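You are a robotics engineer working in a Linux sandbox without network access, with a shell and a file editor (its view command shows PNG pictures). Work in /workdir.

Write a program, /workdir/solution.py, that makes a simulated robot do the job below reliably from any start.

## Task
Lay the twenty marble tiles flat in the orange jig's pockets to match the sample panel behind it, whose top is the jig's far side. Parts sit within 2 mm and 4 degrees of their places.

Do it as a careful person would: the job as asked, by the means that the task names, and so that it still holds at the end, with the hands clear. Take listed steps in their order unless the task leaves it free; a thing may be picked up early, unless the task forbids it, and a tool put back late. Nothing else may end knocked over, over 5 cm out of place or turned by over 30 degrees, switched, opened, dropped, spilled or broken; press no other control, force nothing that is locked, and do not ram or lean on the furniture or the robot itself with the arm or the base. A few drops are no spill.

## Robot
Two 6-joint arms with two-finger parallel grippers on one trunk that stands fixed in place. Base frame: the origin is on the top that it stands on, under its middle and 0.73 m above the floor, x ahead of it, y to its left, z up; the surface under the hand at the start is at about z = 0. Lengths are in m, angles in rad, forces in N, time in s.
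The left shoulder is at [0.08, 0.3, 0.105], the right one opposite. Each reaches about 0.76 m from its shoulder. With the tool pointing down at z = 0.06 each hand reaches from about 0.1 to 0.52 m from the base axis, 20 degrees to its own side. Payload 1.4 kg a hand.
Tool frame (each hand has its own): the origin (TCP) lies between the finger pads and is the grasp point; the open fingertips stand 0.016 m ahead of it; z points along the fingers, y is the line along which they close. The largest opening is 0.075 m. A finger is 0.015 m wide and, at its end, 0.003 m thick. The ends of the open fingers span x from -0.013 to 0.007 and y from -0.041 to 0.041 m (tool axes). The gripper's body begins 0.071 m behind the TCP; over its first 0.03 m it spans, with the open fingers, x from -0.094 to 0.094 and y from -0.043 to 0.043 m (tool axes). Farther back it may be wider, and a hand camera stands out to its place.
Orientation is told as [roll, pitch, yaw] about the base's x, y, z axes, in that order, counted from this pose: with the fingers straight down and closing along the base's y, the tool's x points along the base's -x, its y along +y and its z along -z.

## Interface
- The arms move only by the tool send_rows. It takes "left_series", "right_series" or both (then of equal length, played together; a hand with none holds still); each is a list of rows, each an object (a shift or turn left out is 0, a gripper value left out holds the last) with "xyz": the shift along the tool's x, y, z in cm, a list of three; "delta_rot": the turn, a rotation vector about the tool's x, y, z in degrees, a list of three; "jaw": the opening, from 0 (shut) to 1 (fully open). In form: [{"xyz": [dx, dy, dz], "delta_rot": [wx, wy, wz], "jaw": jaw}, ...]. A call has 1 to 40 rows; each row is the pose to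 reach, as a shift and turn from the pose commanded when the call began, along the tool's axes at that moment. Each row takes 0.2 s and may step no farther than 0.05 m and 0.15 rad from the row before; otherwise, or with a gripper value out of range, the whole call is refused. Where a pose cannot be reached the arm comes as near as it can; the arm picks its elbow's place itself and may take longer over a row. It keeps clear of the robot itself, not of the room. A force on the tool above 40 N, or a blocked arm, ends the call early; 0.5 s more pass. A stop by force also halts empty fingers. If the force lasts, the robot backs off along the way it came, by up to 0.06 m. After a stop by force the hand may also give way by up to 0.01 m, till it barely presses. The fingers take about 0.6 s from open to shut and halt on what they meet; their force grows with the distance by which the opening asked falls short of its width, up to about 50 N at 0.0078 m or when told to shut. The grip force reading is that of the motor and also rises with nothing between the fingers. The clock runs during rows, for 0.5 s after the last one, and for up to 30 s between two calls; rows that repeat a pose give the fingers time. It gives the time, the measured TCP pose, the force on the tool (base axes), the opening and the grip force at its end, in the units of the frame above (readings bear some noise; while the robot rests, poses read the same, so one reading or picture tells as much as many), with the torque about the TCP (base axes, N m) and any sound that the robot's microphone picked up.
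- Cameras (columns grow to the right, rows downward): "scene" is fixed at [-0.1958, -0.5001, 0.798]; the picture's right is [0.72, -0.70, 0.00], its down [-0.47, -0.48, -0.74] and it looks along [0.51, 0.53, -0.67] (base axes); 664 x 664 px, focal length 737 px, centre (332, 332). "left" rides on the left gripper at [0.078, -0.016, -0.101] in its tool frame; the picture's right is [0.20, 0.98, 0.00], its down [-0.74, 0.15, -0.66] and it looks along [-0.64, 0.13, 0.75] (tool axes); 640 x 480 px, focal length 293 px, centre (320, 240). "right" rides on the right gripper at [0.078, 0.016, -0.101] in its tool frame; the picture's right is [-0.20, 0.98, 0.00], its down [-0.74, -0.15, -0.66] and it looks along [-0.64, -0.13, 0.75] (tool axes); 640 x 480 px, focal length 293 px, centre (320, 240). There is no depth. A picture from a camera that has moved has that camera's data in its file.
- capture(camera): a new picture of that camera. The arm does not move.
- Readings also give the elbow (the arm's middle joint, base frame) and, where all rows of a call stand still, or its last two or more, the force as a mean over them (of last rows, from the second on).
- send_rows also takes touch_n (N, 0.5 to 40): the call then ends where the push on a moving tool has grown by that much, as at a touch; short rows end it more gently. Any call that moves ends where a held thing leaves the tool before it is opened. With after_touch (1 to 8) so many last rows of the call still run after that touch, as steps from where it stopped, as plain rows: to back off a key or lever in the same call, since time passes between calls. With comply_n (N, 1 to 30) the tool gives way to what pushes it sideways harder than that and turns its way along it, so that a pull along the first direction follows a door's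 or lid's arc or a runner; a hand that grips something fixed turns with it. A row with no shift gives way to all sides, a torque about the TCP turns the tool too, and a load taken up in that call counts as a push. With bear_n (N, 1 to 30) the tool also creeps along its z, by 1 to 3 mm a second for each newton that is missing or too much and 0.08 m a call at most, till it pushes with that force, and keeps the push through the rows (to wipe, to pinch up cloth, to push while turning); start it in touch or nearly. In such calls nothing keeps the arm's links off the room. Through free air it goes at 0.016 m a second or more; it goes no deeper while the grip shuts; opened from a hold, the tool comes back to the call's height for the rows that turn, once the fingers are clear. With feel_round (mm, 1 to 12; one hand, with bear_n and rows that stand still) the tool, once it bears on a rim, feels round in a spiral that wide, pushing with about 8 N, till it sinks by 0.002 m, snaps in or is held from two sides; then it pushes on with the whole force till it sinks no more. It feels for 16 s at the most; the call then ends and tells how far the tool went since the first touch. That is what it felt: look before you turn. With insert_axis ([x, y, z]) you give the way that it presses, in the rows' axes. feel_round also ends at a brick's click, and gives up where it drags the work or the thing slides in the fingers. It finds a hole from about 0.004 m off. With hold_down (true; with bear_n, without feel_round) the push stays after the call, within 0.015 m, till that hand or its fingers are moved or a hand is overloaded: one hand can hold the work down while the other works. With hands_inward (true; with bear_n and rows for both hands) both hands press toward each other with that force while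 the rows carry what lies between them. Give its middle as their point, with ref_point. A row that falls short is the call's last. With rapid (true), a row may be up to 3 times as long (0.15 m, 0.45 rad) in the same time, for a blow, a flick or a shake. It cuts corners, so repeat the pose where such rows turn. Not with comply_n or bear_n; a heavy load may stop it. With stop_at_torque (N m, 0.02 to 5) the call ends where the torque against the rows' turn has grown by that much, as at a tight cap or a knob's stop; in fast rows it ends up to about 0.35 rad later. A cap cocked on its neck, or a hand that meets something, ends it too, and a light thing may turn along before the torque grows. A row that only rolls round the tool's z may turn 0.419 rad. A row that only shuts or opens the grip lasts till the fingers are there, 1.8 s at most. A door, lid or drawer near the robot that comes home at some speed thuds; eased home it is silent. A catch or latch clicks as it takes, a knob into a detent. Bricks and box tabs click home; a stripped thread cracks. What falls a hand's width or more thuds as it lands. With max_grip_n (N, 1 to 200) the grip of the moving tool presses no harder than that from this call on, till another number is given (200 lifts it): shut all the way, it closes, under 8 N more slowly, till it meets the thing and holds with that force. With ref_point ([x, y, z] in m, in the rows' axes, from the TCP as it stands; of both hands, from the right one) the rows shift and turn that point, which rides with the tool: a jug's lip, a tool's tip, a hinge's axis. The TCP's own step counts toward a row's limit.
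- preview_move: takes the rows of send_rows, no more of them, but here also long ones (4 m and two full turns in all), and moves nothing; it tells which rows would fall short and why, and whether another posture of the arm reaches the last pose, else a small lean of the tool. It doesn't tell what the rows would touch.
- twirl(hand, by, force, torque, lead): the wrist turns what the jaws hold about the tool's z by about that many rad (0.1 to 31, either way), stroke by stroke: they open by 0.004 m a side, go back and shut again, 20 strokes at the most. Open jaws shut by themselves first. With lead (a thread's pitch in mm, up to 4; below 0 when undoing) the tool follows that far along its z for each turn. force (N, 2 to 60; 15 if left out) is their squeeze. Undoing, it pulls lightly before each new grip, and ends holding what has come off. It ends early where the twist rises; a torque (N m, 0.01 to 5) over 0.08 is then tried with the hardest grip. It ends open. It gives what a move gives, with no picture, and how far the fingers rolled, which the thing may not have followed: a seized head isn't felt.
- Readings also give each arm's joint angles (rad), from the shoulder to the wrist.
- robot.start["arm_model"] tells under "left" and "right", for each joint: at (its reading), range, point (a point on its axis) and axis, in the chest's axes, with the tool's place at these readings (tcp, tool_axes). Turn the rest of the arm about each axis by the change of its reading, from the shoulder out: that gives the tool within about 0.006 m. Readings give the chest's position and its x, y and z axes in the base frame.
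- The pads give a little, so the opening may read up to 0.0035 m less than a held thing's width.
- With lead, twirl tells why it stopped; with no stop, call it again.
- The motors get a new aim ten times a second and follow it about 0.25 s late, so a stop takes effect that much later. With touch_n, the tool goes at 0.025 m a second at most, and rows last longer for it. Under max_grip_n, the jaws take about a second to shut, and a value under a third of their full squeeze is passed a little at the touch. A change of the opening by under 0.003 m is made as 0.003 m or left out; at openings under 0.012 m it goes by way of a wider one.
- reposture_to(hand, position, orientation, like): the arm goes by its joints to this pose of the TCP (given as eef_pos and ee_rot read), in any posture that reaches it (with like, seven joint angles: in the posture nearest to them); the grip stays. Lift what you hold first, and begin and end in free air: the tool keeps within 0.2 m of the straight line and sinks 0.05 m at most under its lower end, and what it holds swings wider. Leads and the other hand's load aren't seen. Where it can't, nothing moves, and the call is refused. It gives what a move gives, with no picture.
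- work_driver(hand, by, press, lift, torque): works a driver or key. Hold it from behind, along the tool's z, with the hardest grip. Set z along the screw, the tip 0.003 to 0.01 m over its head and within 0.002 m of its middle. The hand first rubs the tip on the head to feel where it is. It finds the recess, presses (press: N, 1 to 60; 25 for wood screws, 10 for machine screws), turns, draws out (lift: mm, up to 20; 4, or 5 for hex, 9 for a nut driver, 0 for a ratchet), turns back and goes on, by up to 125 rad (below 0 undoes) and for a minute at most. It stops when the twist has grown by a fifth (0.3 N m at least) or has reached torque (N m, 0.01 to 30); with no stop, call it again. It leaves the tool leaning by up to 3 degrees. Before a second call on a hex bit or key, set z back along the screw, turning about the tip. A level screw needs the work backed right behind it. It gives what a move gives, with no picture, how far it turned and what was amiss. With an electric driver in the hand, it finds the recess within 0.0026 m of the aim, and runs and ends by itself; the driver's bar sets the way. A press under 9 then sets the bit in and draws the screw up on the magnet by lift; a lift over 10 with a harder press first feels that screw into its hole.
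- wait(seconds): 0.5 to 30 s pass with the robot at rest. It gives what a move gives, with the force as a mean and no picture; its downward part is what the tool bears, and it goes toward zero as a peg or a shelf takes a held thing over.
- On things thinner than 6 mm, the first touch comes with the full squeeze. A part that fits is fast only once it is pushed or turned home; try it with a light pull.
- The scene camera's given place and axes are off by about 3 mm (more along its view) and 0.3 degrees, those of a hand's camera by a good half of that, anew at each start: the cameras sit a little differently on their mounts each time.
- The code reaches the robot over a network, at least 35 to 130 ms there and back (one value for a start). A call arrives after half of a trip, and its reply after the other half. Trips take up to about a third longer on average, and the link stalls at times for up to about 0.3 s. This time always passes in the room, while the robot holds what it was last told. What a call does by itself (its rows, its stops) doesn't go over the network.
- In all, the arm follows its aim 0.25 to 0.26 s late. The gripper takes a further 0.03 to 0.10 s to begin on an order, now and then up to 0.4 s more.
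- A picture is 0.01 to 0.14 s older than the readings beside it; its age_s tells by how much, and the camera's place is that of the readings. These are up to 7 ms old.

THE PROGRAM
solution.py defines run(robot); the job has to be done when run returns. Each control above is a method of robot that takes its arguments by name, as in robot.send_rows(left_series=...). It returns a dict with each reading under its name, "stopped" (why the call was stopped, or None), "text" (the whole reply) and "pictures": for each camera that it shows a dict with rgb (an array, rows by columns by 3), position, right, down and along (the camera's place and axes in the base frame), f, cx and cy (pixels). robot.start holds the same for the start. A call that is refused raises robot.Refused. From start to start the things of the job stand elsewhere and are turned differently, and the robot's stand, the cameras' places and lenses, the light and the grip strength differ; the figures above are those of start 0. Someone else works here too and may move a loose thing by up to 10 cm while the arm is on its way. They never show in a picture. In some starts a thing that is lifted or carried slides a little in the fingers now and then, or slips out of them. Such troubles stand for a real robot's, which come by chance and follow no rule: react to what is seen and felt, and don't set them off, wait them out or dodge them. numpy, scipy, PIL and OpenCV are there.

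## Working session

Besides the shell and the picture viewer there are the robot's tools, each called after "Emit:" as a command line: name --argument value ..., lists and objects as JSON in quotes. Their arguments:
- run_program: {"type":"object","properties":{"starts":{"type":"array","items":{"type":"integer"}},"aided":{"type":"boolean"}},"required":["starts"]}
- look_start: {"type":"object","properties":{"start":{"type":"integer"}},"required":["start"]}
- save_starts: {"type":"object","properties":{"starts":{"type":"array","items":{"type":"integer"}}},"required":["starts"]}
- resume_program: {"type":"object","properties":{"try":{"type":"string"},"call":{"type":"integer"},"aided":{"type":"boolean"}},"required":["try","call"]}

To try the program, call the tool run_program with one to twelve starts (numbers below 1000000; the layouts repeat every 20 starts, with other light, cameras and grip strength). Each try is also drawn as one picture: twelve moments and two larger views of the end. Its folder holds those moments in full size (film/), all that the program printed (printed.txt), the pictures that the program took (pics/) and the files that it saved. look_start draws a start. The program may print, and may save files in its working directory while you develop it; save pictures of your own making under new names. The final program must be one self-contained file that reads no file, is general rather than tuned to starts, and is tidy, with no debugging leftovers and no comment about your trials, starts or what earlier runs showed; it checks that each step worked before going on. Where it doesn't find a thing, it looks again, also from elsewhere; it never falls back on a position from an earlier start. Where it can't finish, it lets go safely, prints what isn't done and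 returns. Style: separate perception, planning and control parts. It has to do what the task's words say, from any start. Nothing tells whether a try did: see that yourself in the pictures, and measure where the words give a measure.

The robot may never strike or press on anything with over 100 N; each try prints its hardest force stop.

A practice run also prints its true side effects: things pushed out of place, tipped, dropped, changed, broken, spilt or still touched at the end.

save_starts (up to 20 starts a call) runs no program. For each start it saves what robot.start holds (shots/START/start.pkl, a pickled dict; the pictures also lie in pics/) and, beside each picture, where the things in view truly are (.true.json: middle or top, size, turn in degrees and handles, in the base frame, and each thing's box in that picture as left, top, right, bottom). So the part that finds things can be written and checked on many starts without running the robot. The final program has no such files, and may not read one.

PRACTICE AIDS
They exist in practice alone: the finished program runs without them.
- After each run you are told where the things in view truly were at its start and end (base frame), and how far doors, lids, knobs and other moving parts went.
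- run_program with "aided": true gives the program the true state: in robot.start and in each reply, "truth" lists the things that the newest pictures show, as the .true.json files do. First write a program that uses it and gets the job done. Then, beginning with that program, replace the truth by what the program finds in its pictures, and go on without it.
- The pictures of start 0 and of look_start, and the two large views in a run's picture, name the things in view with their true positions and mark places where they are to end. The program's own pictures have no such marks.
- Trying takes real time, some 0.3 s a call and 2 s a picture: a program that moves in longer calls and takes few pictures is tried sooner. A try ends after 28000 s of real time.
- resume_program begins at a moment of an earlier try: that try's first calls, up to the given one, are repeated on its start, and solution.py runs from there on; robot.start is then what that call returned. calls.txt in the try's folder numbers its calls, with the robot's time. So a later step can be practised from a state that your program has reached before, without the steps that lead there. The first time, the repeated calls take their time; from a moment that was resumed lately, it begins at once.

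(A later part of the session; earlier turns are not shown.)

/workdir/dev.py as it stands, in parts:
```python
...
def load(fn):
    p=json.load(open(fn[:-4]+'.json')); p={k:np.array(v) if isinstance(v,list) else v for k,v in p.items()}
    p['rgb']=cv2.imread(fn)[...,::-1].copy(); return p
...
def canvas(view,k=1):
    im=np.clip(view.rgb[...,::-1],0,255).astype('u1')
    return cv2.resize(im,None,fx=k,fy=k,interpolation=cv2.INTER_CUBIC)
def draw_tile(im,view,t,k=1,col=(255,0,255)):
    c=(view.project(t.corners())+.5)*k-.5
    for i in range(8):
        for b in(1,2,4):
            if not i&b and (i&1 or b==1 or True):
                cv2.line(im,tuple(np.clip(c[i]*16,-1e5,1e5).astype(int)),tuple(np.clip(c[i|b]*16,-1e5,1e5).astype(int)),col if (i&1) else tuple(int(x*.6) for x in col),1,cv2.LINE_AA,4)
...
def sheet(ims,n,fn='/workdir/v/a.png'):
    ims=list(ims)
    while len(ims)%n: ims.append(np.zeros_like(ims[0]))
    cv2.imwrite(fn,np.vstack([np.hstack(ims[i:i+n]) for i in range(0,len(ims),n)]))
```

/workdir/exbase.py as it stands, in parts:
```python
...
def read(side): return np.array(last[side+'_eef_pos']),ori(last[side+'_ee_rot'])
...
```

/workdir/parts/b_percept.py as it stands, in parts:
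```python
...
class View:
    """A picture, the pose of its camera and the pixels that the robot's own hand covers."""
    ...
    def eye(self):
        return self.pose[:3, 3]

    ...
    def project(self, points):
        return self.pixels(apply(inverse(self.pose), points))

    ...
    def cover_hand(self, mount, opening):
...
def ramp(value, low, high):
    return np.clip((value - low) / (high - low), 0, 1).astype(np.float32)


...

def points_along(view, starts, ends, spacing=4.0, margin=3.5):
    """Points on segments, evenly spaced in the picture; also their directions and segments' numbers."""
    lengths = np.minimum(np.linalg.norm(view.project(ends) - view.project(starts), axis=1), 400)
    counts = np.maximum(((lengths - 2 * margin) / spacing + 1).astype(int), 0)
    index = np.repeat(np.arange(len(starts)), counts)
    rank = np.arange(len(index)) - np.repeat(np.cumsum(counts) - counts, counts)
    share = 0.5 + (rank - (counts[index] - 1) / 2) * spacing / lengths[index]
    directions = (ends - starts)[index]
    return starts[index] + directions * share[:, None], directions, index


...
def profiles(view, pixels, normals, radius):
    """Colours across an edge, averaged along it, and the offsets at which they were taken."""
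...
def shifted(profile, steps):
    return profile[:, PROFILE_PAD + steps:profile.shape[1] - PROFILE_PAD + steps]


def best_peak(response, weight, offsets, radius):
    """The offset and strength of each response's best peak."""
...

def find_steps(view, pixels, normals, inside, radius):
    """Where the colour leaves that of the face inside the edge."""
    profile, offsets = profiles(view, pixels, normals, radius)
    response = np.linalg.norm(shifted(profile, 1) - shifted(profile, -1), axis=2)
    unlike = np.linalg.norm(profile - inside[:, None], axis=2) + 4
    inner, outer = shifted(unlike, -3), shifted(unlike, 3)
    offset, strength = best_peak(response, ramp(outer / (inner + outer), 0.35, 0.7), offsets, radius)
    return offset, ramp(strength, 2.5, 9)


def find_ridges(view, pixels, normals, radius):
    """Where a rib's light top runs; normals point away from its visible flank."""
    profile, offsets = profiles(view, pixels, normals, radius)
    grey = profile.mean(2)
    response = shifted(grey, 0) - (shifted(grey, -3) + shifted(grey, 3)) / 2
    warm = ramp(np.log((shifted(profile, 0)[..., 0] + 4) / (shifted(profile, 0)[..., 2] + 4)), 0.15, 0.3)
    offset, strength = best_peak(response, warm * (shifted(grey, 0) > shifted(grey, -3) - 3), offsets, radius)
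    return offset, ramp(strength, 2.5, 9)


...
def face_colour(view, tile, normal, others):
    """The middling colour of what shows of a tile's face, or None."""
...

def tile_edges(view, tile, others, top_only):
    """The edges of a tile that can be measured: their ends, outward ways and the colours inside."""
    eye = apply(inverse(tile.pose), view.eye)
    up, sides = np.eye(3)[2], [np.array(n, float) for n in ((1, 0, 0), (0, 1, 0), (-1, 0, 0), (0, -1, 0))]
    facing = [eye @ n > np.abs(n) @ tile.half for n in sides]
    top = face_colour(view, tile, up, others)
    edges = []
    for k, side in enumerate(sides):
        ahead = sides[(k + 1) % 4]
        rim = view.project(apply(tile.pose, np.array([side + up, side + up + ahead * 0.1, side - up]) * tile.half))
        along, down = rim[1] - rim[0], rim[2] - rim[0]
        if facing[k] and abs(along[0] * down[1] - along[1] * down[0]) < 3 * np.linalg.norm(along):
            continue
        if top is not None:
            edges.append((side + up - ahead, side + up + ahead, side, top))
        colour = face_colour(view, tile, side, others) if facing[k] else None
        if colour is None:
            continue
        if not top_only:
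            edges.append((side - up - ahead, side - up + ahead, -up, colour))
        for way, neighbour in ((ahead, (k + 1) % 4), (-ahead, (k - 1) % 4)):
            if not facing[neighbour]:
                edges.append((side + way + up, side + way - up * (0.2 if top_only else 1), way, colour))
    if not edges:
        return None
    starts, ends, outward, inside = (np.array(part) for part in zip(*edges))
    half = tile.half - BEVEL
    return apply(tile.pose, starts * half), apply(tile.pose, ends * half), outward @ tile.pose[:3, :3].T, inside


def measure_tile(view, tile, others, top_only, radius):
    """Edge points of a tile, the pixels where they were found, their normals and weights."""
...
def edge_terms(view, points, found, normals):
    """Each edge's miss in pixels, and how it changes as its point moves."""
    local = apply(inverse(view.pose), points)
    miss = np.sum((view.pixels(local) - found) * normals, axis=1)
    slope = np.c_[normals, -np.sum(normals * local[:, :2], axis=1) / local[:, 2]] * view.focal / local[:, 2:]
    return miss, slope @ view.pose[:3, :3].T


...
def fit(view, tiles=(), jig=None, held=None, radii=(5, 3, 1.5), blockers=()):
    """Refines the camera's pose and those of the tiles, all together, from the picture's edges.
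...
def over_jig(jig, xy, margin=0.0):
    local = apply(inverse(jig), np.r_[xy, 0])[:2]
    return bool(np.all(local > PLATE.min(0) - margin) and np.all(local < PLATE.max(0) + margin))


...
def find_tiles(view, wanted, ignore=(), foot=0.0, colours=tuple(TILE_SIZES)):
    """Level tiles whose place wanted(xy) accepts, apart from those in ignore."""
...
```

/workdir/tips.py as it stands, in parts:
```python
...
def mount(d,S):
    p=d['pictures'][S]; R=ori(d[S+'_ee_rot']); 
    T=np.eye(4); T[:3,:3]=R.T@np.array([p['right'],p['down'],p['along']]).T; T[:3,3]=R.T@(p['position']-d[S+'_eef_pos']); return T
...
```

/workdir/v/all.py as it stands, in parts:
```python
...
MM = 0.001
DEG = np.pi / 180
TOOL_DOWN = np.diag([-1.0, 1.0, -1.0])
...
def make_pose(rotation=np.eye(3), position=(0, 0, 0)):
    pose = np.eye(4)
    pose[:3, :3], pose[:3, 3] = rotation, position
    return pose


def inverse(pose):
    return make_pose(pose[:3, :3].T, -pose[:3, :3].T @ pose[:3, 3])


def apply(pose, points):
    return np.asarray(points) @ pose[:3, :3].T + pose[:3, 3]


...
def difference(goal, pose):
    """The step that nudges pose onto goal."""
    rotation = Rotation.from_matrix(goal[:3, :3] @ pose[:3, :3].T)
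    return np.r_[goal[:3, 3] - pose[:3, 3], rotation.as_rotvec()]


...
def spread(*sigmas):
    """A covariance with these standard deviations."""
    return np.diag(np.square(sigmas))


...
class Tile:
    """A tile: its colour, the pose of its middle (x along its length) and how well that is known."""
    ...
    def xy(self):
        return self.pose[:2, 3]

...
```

```bash
cd /workdir && cat > t9.py <<'E'
from dev import *
run=sys.argv[1]
D=pickle.load(open(run+'/log.pkl','rb'))
ims=[]
for n,cam,tool,ld,op,laid in D['state']:
    if str(n) not in sys.argv[2:]: continue
    v=View(load(f'{run}/pics/{n:03d}_left.png'),cam,None)
    im=canvas(v,3); raw=im.copy()
    if ld: draw_tile(im,v,Tile(ld[0],tool@ld[1],None),3)
    for c,p in laid: draw_tile(im,v,Tile(c,p,None),3)
    ims+=[raw[330:900,620:1280],im[330:900,620:1280]]
sheet(ims[0::2]+ims[1::2],len(ims)//2)
E
python3 t9.py runs/007_start17 15 19 36
python3 - <<'E'
from dev import *
L=pickle.load(open('runs/007_start17/log.pkl','rb'))['log']
for i,(n,kw,r) in enumerate(L):
    if n=='send_rows' and i>18: print(i+1,np.array(kw['left_series'][-1]['xyz'])*10,np.array(r['left_eef_pos'])*1000,r['left_ee_rot'],r['left_ft_force']) if i<36 or i>80 else 0
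print(np.array([x['xyz'] for x in L[-1][1]['left_series']]))
E
```

```text
20 [-0.56  1.56 18.45] [368.7  62.6  43.7] [-0.085, -0.141, -1.592] [2.1, -1.8, -0.2]
21 [ 0.88  0.07 -0.76] [367.4  62.5  43.5] [-0.092, -0.143, -1.59] [0.2, -0.9, -1.0]
22 [ 0.78  1.07 -0.88] [368.7  63.7  43.7] [-0.091, -0.145, -1.583] [-0.1, -0.7, 0.1]
23 [-0.02  0.14  9.51] [368.4  62.6  41. ] [-0.083, -0.148, -1.587] [1.8, -0.8, 2.8]
24 [0.99 0.29 8.64] [368.2  61.2  37.9] [-0.08, -0.153, -1.59] [-0.4, -1.0, 3.7]
25 [1.93 0.41 4.21] [369.   61.4  35.7] [-0.078, -0.154, -1.594] [-0.3, -1.3, 3.4]
26 [ 1.44 -0.41  2.56] [369.2  61.6  35.4] [-0.077, -0.15, -1.59] [-1.1, 0.6, 5.3]
27 [ 1.26 -0.57  2.36] [369.3  61.7  35.4] [-0.079, -0.148, -1.59] [-0.9, 0.7, 6.8]
28 [ 1.17 -0.64  2.38] [369.3  61.7  35.3] [-0.08, -0.148, -1.593] [-2.6, 1.6, 6.8]
29 [ 1.15 -0.65  2.3 ] [369.2  61.6  35.1] [-0.08, -0.152, -1.595] [-2.3, -0.3, 8.4]
30 [ 1.18 -0.62  2.13] [369.2  61.6  35.1] [-0.079, -0.15, -1.592] [-1.1, 0.8, 9.0]
31 [ 1.2  -0.6   2.12] [369.3  61.7  35. ] [-0.079, -0.15, -1.592] [-0.9, -1.5, 9.4]
32 [ 1.1  -0.69  2.07] [369.   61.4  34.7] [-0.082, -0.147, -1.59] [-2.8, 2.1, 10.8]
33 [ 1.34 -0.44  1.77] [369.3  62.1  34.3] [-0.082, -0.148, -1.59] [-1.3, -1.4, 11.9]
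34 [ 0.66 -0.74  1.57] [369.1  61.9  34.3] [-0.082, -0.148, -1.59] [-0.6, -0.8, 12.2]
35 [ 0.84 -0.57  1.53] [369.1  62.   34.1] [-0.082, -0.148, -1.59] [-0.4, -1.2, 13.1]
82 [ 3.73 -2.87 -1.8 ] [372.3  51.9  23.7] [-0.047, -0.285, -1.557] [4.0, -1.3, 3.9]
83 [ 2.97 -0.87 -1.13] [369.2  54.6  22.9] [-0.063, -0.276, -1.553] [0.4, 0.1, 1.2]
84 [ 0.61  1.49 -1.24] [370.7  55.4  23.4] [-0.059, -0.278, -1.546] [1.3, -1.3, 2.4]
86 [0. 0. 0.] [370.   56.9  23.2] [-0.061, -0.271, -1.538] [1.8, -1.1, 3.2]
88 [ -8.45  -2.1  -28.84] [378.5  57.2  25.4] [-0.044, -0.248, -1.55] [-0.9, -0.1, -13.0]
90 [143.06 -35.16 -66.44] [381.2  60.1  25. ] [-0.071, -0.302, -1.423] [-8.7, 6.8, -4.1]
[[ 1.25 -0.05 -0.52]
 [ 2.45 -0.15 -1.04]
 [ 3.61 -0.29 -1.53]
 [ 4.73 -0.47 -2.02]
 [ 5.79 -0.68 -2.49]
 [ 6.82 -0.91 -2.95]
 [ 7.8  -1.16 -3.4 ]
 [ 8.74 -1.44 -3.84]
 [ 9.64 -1.72 -4.27]
 [10.49 -2.01 -4.68]
 [11.32 -2.31 -5.09]
 [12.11 -2.61 -5.49]
 [12.87 -2.92 -5.88]
 [13.6  -3.22 -6.26]
 [14.31 -3.52 -6.64]
 [14.31 -3.52 -6.64]]Traceback (most recent call last):
  File "/workdir/t9.py", line 7, in <module>
    v=View(load(f'{run}/pics/{n:03d}_left.png'),cam,None)
           ~~~~^^^^^^^^^^^^^^^^^^^^^^^^^^^^^^^^
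  File "/workdir/dev.py", line 7, in load
    p=json.load(open(fn[:-4]+'.json')); p={k:np.array(v) if isinstance(v,list) else v for k,v in p.items()}
                ~~~~^^^^^^^^^^^^^^^^^
FileNotFoundError: [Errno 2] No such file or directory: 'runs/007_start17/pics/019_left.json'
```

View /workdir/v/a.png

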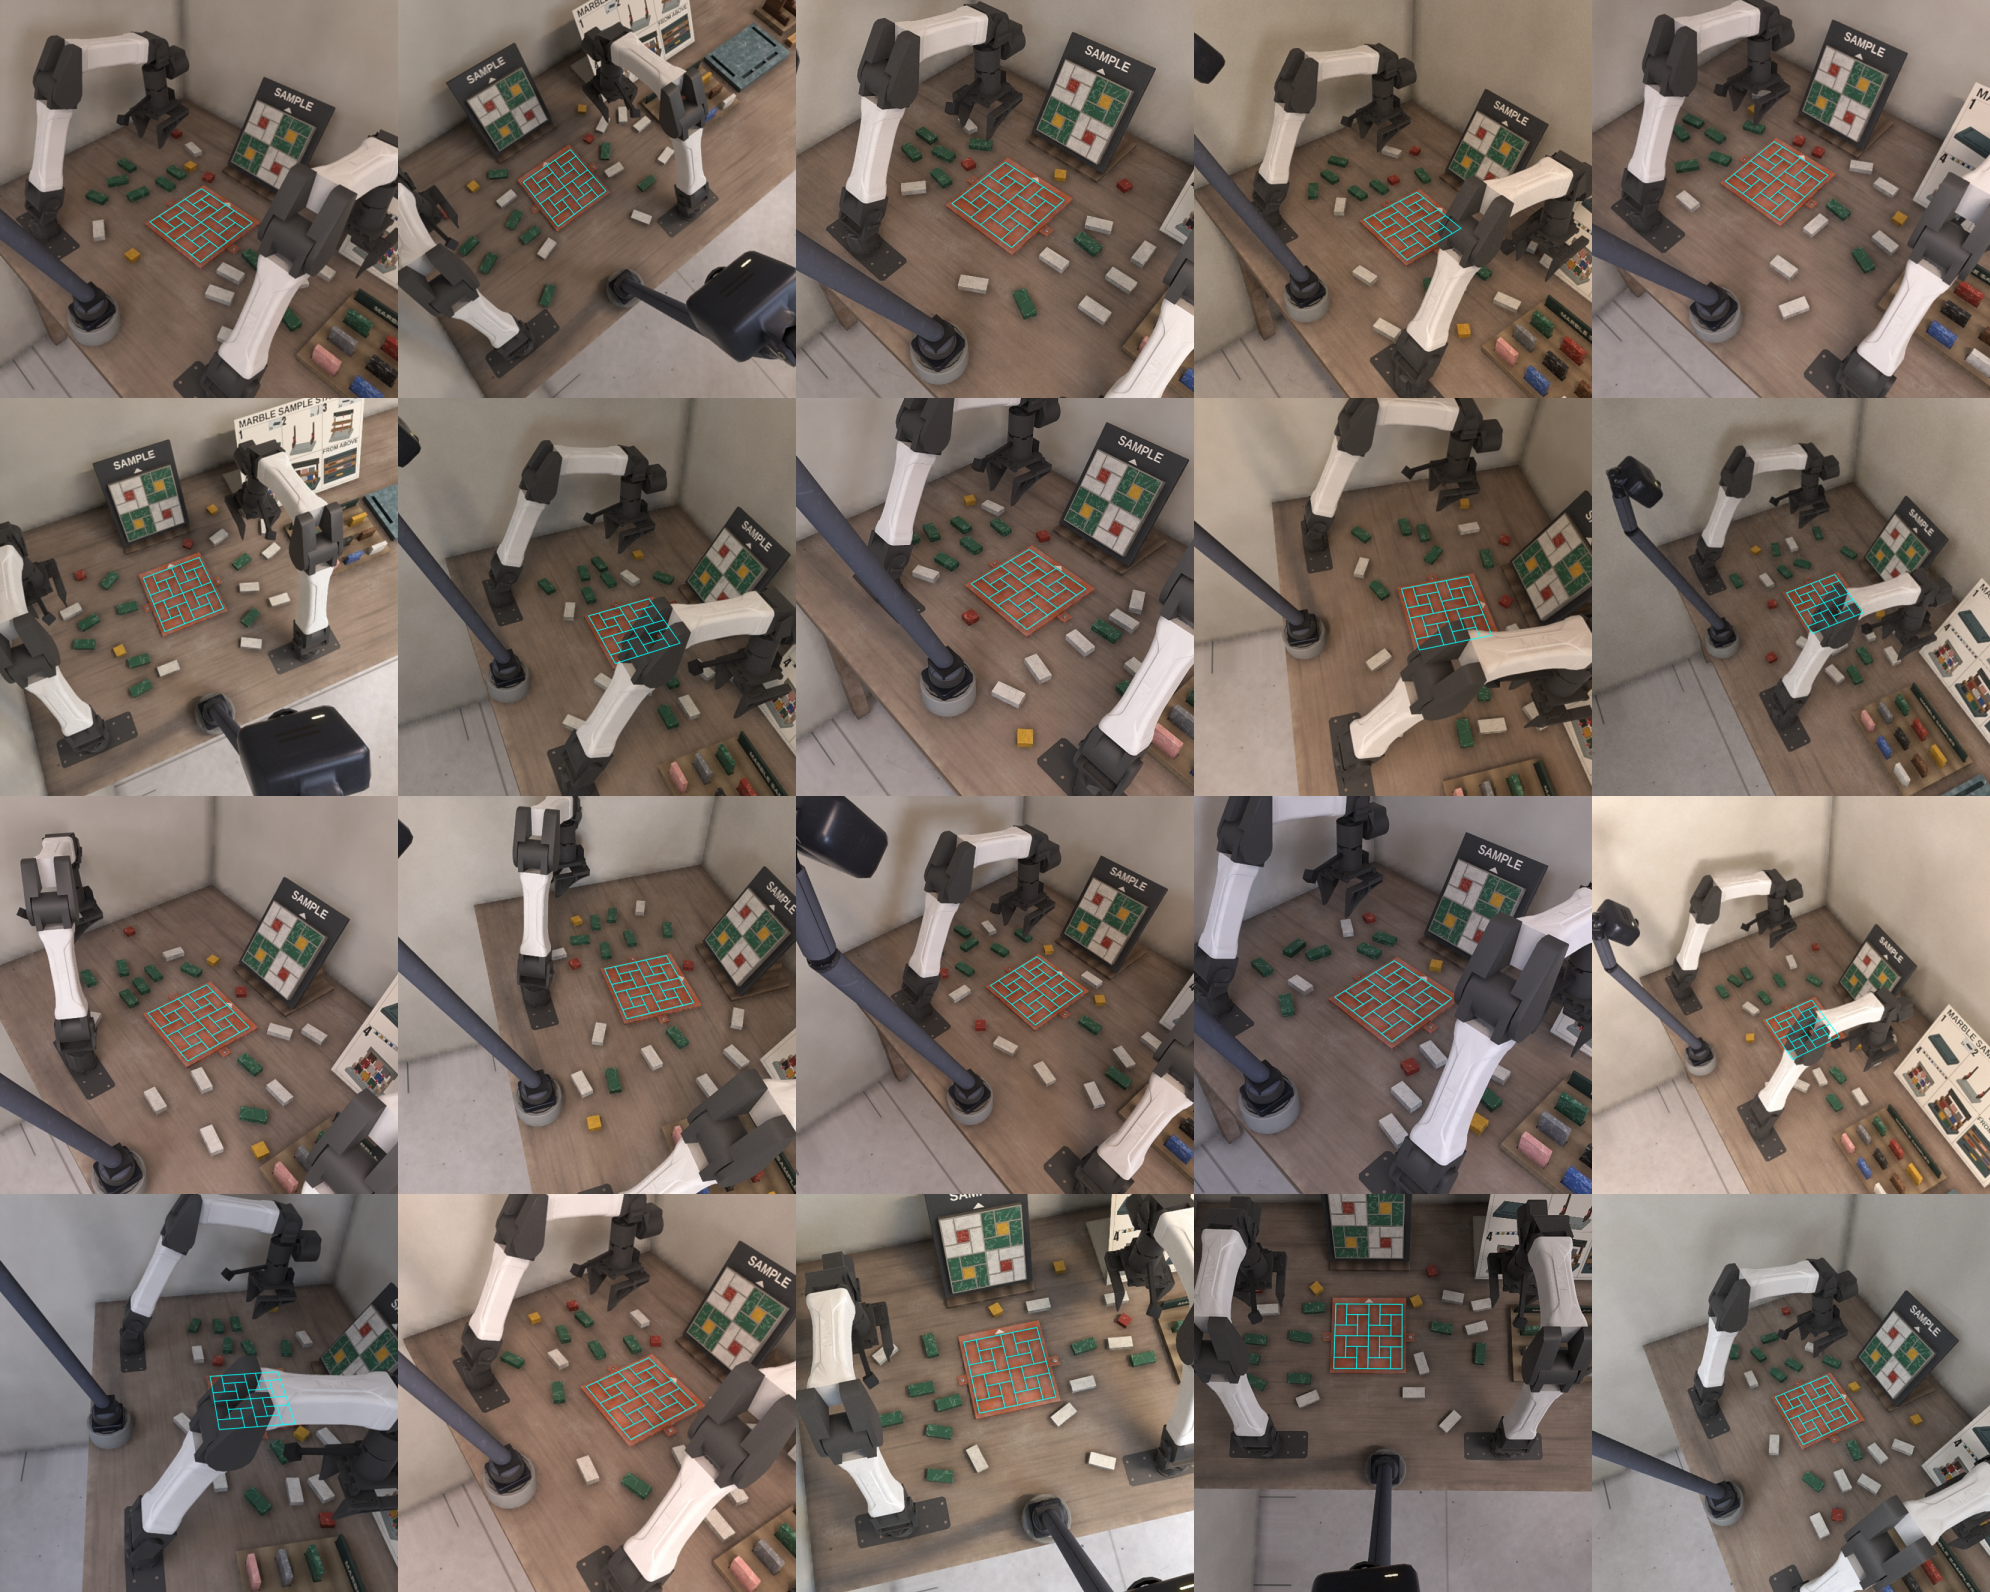

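```bash
cd /workdir && ls runs/007_start17/pics/*.png | xargs -n1 basename | tr '\n' ' '; cat >> dev.py <<'E'
def picmap(run,log):
    fs=sorted(f for f in glob.glob(run+'/pics/*.png') if not f.split('/')[-1].startswith('000'))
    ns=[i+1 for i,(n,kw,r) in enumerate(log) if n=='capture']
    return dict(zip(ns,fs))
E
sed -i "s|load(f'{run}/pics/{n:03d}_left.png')|load(picmap(run,D['log'])[n])|" t9.py; rm v/a.png; python3 t9.py runs/007_start17 15 19 36
```

```text
000_left.png 000_right.png 000_scene.png 003_left.png 005_left.png 007_left.png 011_left.png 015_left.png 018_left.png 020_left.png 022_left.png 042_left.png 057_left.png 071_left.png 086_left.png 098_left.png 100_left.png 102_left.png 
```

View /workdir/v/a.png

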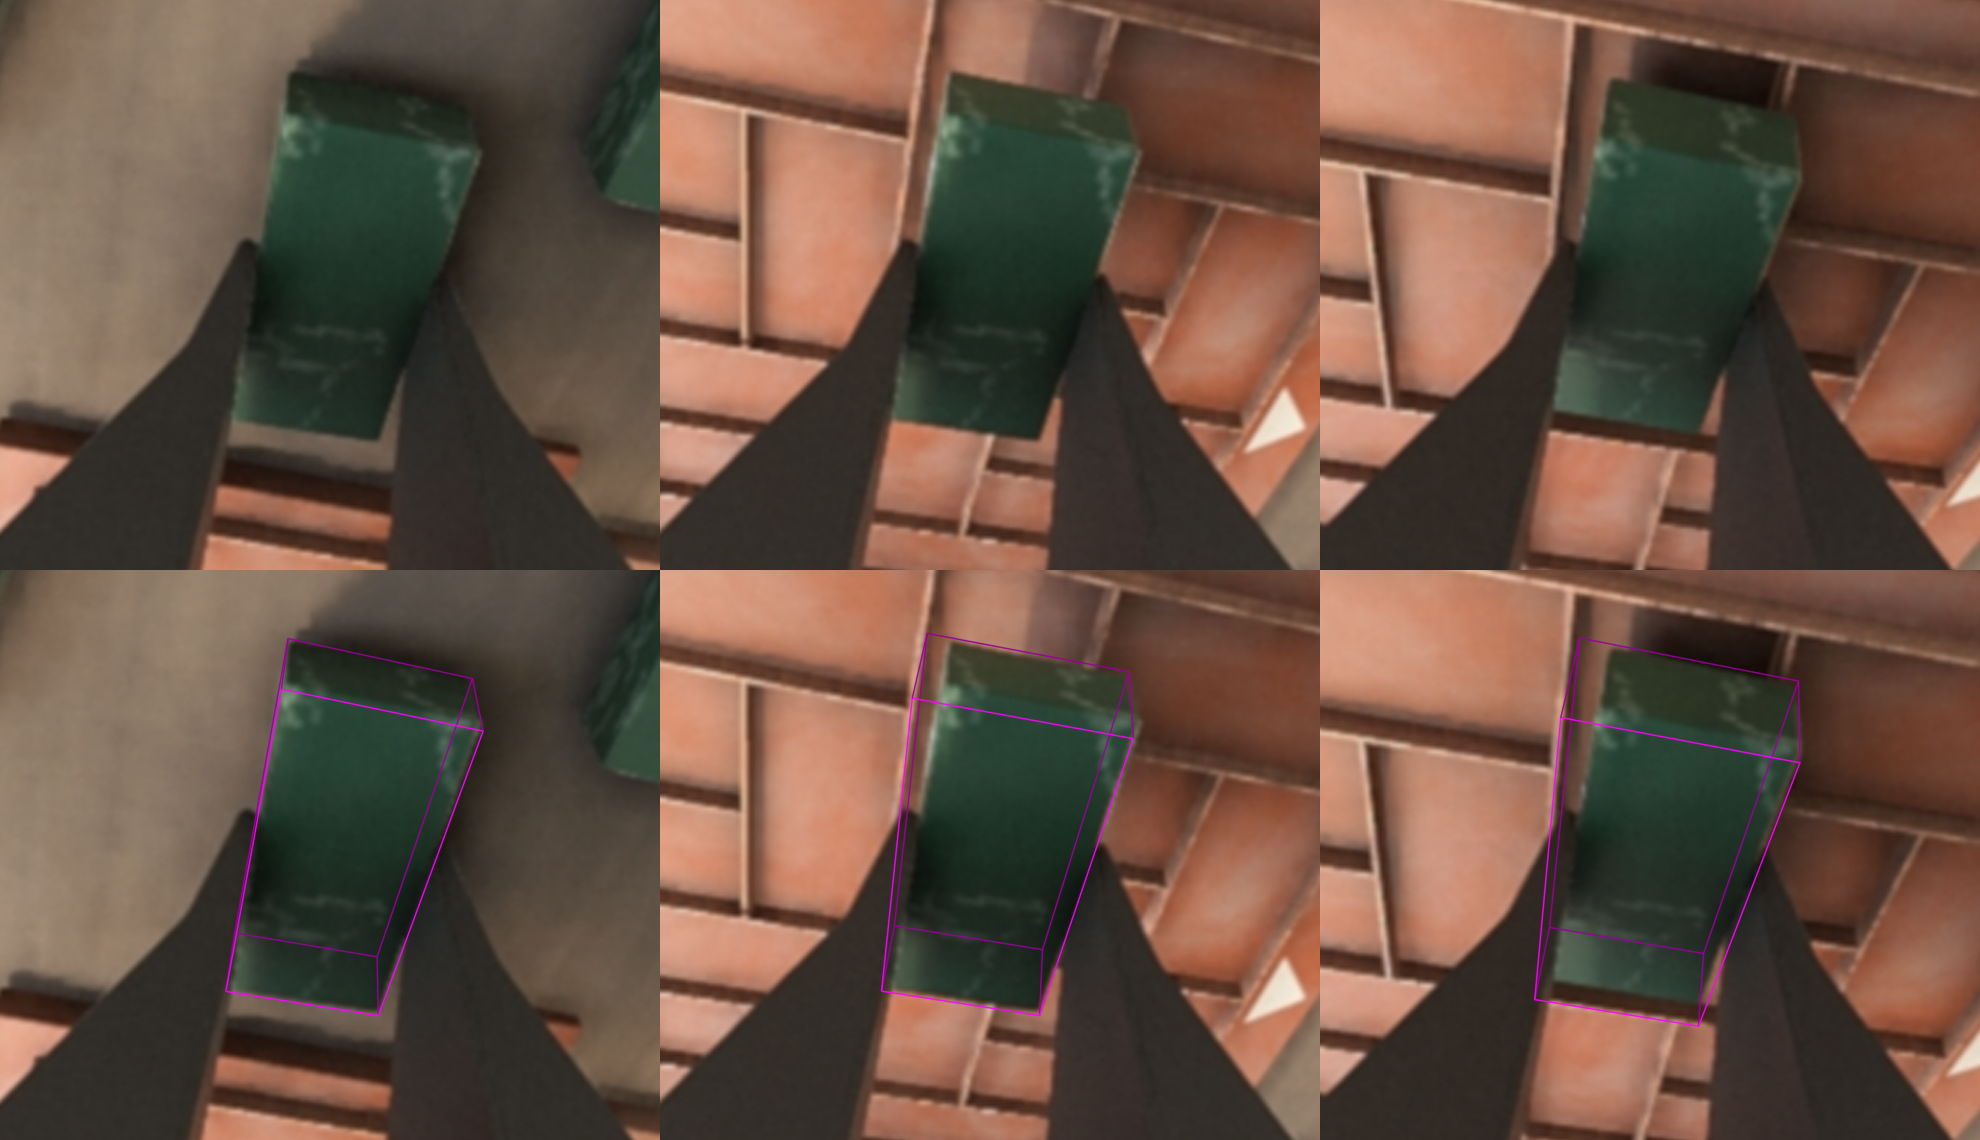

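```bash
cd /workdir && python3 - <<'E'
s=open('parts/b_percept.py').read()
old=s[s.index('def find_steps'):s.index('def find_ridges')]
new='''def tint(rgb):
    """Coordinates in which shade counts for less than hue."""
    log = np.log(rgb + 8)
    return np.stack([log[..., 0] - log[..., 1], 0.8 * (log[..., 1] - log[..., 2]), 0.25 * log.mean(-1)], -1)


def find_steps(view, pixels, normals, inside, radius):
    """Where the colour first leaves that of the face inside the edge, and how plain that step is."""
    profile, offsets = profiles(view, pixels, normals, radius + 1.5)
    response = np.linalg.norm(shifted(profile, 1) - shifted(profile, -1), axis=2)
    unlike = np.linalg.norm(tint(shifted(profile, 0)) - tint(inside)[:, None], axis=2)
    low = unlike[:, :len(offsets) // 2].min(1, keepdims=True)
    limit = low + np.clip(0.45 * (unlike.max(1, keepdims=True) - low), 0.02, 0.16)
    belonging = np.cumsum(np.clip((limit - unlike) / (limit - low), -1, 1), axis=1)
    weight = np.exp((belonging - belonging.max(1, keepdims=True)) / 2.5) * (np.abs(offsets) <= radius + 0.3)
    offset, strength = best_peak(response, weight, offsets, 1.5 * radius)
    return offset, ramp(strength, 1.2, 5) * ramp(low[:, 0], 0.3, 0.18)


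'''
s=s.replace(old,new)
open('parts/b_percept.py','w').write(s)
E
cat > t10.py <<'E'
from dev import *
run=sys.argv[1]
D=pickle.load(open(run+'/log.pkl','rb')); pm=picmap(run,D['log']); mount=D['mount']; jig=D['jig']
ims=[]
def show(v,tiles,k=3,jig=None):
    im=canvas(v,k)
    for t in tiles:
        m=measure_tile(v,t,[o for o in tiles if o is not t],False,1.5)
        if m is None: continue
        pts,px,n,w=m; miss,_=edge_terms(v,pts,px,n)
        for p,q,ww,mm in zip(px,v.project(pts),w,miss):
            cv2.circle(im,tuple((((p if ww>.2 else q)+.5)*k*16-8).astype(int)),20,(255,0,255) if ww<=.2 else (0,255,255) if abs(mm)<.9 else (0,0,255),-1,cv2.LINE_AA,4)
    return im
for n,cam,tool,ld,op,laid in D['state'][:8]:
    v=View(load(pm[n]),cam,spread(*[.7*MM]*3,*[.2*DEG]*3)); v.cover_hand(mount,op)
    held=None
    if ld:
        held=Tile(ld[0],tool@make_pose(TOOL_DOWN,[0,0,.018]),None); R=np.kron(np.eye(2),tool[:3,:3])
        held.prior=held.pose,R@spread(2*MM,.3*MM,2*MM,.5*DEG,3*DEG,.5*DEG)@R.T
    ts=[t for t in find_tiles(v,lambda xy:0<xy[0]<.55 and abs(xy[1])<.4 and not over_jig(jig,xy) and np.linalg.norm(xy-tool[:2,3])<.2,ignore=[held] if held else []) if t.match>.7]
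    fit(v,ts,jig,held,radii=(6,4,2,1.5))
    print(n,v.seen,round(v.support,2),difference(v.pose,cam)*1000,[(t.seen,round(float(t.support),2)) for t in ts], *((held.seen,held.support,difference(mount@inverse(v.pose)@held.pose,make_pose(TOOL_DOWN))*1000) if held else ()))
    if n in(6,13,15,19): ims.append(show(v,ts+[held]*bool(held),2)[:700,150:1130])
sheet(ims,2)
E
python3 t10.py runs/007_start17
```

```text
6 62 1.0 [-0.08  0.11  0.15  0.06  0.24  0.26] [(80, 0.78), (36, 0.47), (140, 0.9), (60, 0.92), (97, 0.94)]
9 35 1.0 [ 0.61 -0.1  -0.96 -2.34 -6.41  3.2 ] [(73, 1.0), (106, 0.14), (160, 0.86), (67, 0.85), (90, 0.88)]
13 37 1.0 [ 0.02  0.06 -0.16 -0.48 -2.95  0.07] [(69, 1.0), (111, 0.47), (168, 0.74), (67, 0.87), (87, 0.94)]
15 24 1.0 [ 0.24 -0.05 -0.02  0.35 -0.89 -1.35] [(69, 1.0), (111, 0.42), (168, 0.85), (87, 0.93)] 49 0.6938775510204082 [ 1.48  0.26 17.1   0.94  9.57  6.26]
17 36 0.97 [-0.14 -0.3   0.27  1.33 -0.9  -0.07] [(84, 0.79), (34, 0.38), (133, 0.9), (95, 0.95)] 49 0.8571428571428571 [  1.14   0.22  18.08   3.11 -15.85  -0.15]
19 238 1.0 [ 0.17 -0.08  0.08  0.62  0.66 -0.37] [(41, 0.98)] 48 0.8333333333333334 [  1.2    0.04  17.9    1.06 -10.56   0.1 ]
36 261 1.0 [ 0.04 -0.   -0.   -0.    0.14 -0.1 ] [(48, 1.0)] 50 0.86 [  2.18  -0.43  15.33  -6.7  155.13  -0.47]
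49 273 0.98 [0.02 0.01 0.01 0.04 0.08 0.04] [(51, 1.0)] 50 0.66 [ 1.57 -0.06 18.32 -2.46 99.75  2.39]
```

View /workdir/v/a.png

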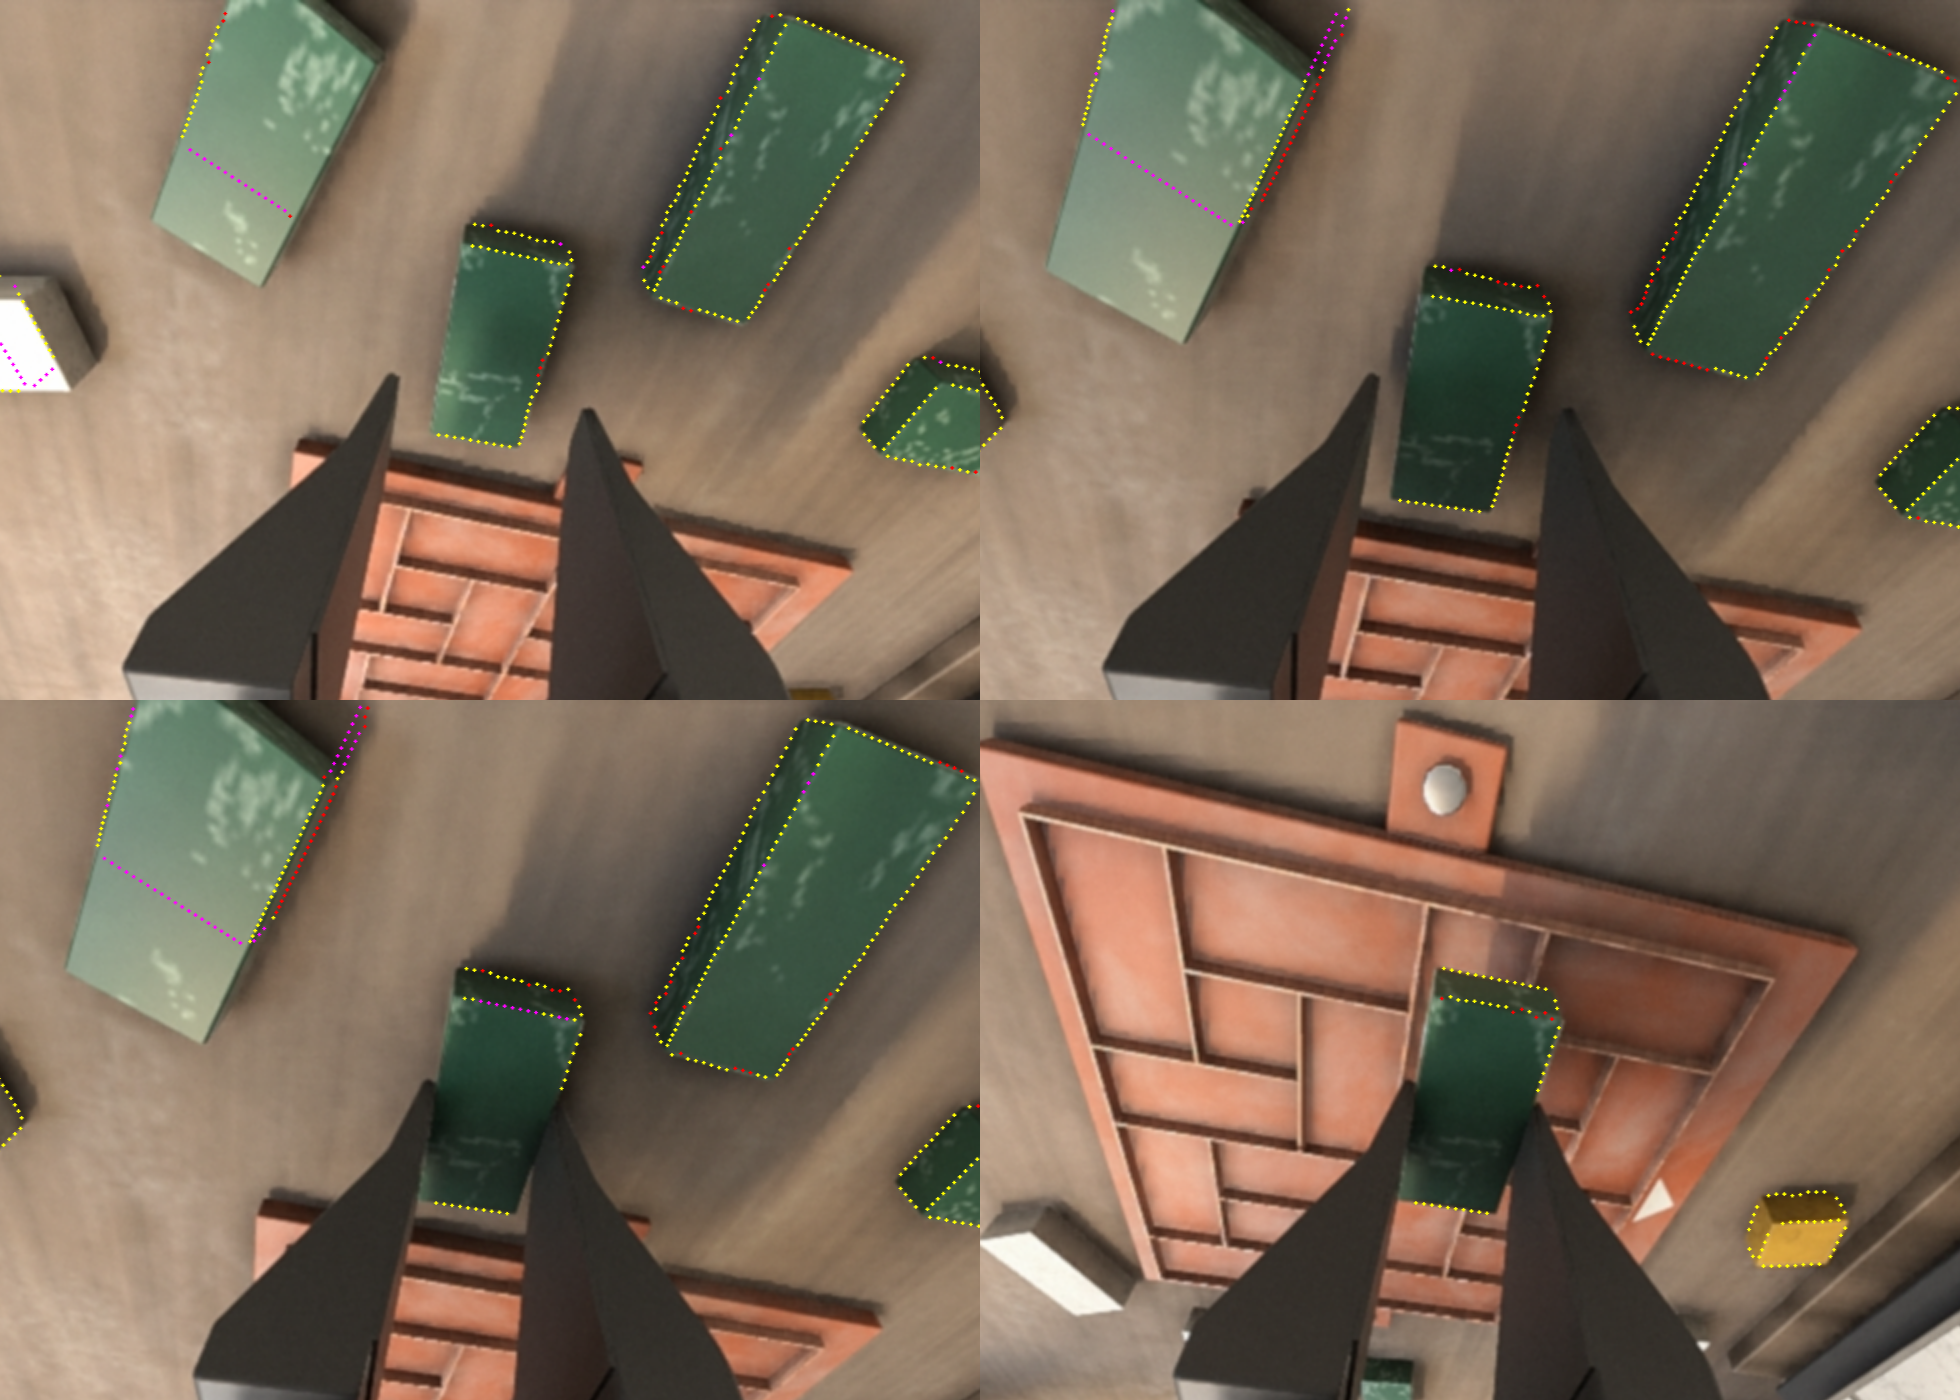

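```bash
cd /workdir && python3 - <<'E'
s=open('parts/b_percept.py').read()
old=s[s.index("        if facing[k] and abs(along[0]"):s.index("        if top is not None:\n            edges.append((side + up - ahead")]
new='''        depth = abs(along[0] * down[1] - along[1] * down[0]) / np.linalg.norm(along)
        if facing[k] and depth < 3:
            if depth < 1.6 and top is not None:
                edges.append((side + 0.3 * up - ahead, side + 0.3 * up + ahead, side, top))
            facing[k] = False
            continue
'''
s=s.replace(old,new)
# decide thin faces first, so that their neighbours' upright edges are used
old=s[s.index("def tile_edges"):s.index("    if not edges:")]
new='''def tile_edges(view, tile, others, top_only):
    """The edges of a tile that can be measured: their ends, outward ways and the colours inside."""
    eye = apply(inverse(tile.pose), view.eye)
    up, sides = np.eye(3)[2], np.array([(1, 0, 0), (0, 1, 0), (-1, 0, 0), (0, -1, 0)], float)
    aheads = np.roll(sides, -1, axis=0)
    rims = view.project(apply(tile.pose, np.array([sides + up, sides + up + 0.1 * aheads, sides - up]) * tile.half))
    along, down = rims[1] - rims[0], rims[2] - rims[0]
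    widths = np.abs(along[:, 0] * down[:, 1] - along[:, 1] * down[:, 0]) / np.linalg.norm(along, axis=1)
    widths *= sides @ eye > np.abs(sides) @ tile.half
    top = face_colour(view, tile, up, others)
    edges = []
    for k, (side, ahead) in enumerate(zip(sides, aheads)):
        if top is not None and not 1.6 < widths[k] < 3:
            level = up * (0.3 if 0 < widths[k] < 3 else 1)
            edges.append((side + level - ahead, side + level + ahead, side, top))
        colour = face_colour(view, tile, side, others) if widths[k] >= 3 else None
        if colour is None:
            continue
        if not top_only:
            edges.append((side - up - ahead, side - up + ahead, -up, colour))
        for way, neighbour in ((ahead, (k + 1) % 4), (-ahead, (k - 1) % 4)):
            if widths[neighbour] < 1.6:
                edges.append((side + way + up, side + way - up * (0.2 if top_only else 1), way, colour))
'''
s=s.replace(old,new)
s=s.replace("def points_along(view, starts, ends, spacing=4.0, margin=3.5)","def points_along(view, starts, ends, spacing=4.0, margin=3.0)")
open('parts/b_percept.py','w').write(s)
E
python3 t10.py runs/007_start17
```

```text
6 62 1.0 [-0.15  0.06  0.04 -0.12 -0.19  0.39] [(81, 0.78), (37, 0.38), (140, 0.87), (85, 0.95), (101, 0.92)]
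9 35 1.0 [ 0.57 -0.06 -1.03 -2.67 -6.9   3.12] [(74, 1.0), (109, 0.19), (164, 0.84), (94, 0.89), (91, 0.89)]
13 37 1.0 [-0.04  0.12 -0.18 -0.65 -3.49  0.01] [(70, 1.0), (110, 0.41), (168, 0.8), (98, 0.93), (90, 0.97)]
15 24 1.0 [ 0.15 -0.02 -0.03  0.32 -1.47 -1.27] [(70, 1.0), (105, 0.36), (168, 0.82), (90, 0.93)] 62 0.7580645161290323 [ 1.8   0.06 16.58  1.59 17.51  3.38]
17 36 0.97 [-0.13 -0.3   0.26  1.32 -0.9  -0.1 ] [(85, 0.79), (35, 0.43), (134, 0.91), (96, 0.94)] 61 0.8688524590163934 [  1.2    0.16  17.96   3.62 -13.66  -0.23]
19 239 1.0 [ 0.17 -0.07  0.07  0.6   0.65 -0.36] [(46, 0.98)] 61 0.9016393442622951 [  0.93   0.26  18.45   3.23 -23.19  -0.13]
36 262 1.0 [ 0.03  0.   -0.   -0.02  0.11 -0.08] [(52, 1.0)] 61 0.7049180327868853 [  1.45   0.02  16.68  -2.42 132.31   1.88]
49 274 0.98 [0.01 0.01 0.01 0.03 0.05 0.07] [(52, 1.0)] 62 0.6129032258064516 [  1.33   0.29  19.01  -0.55 103.08   5.13]
```

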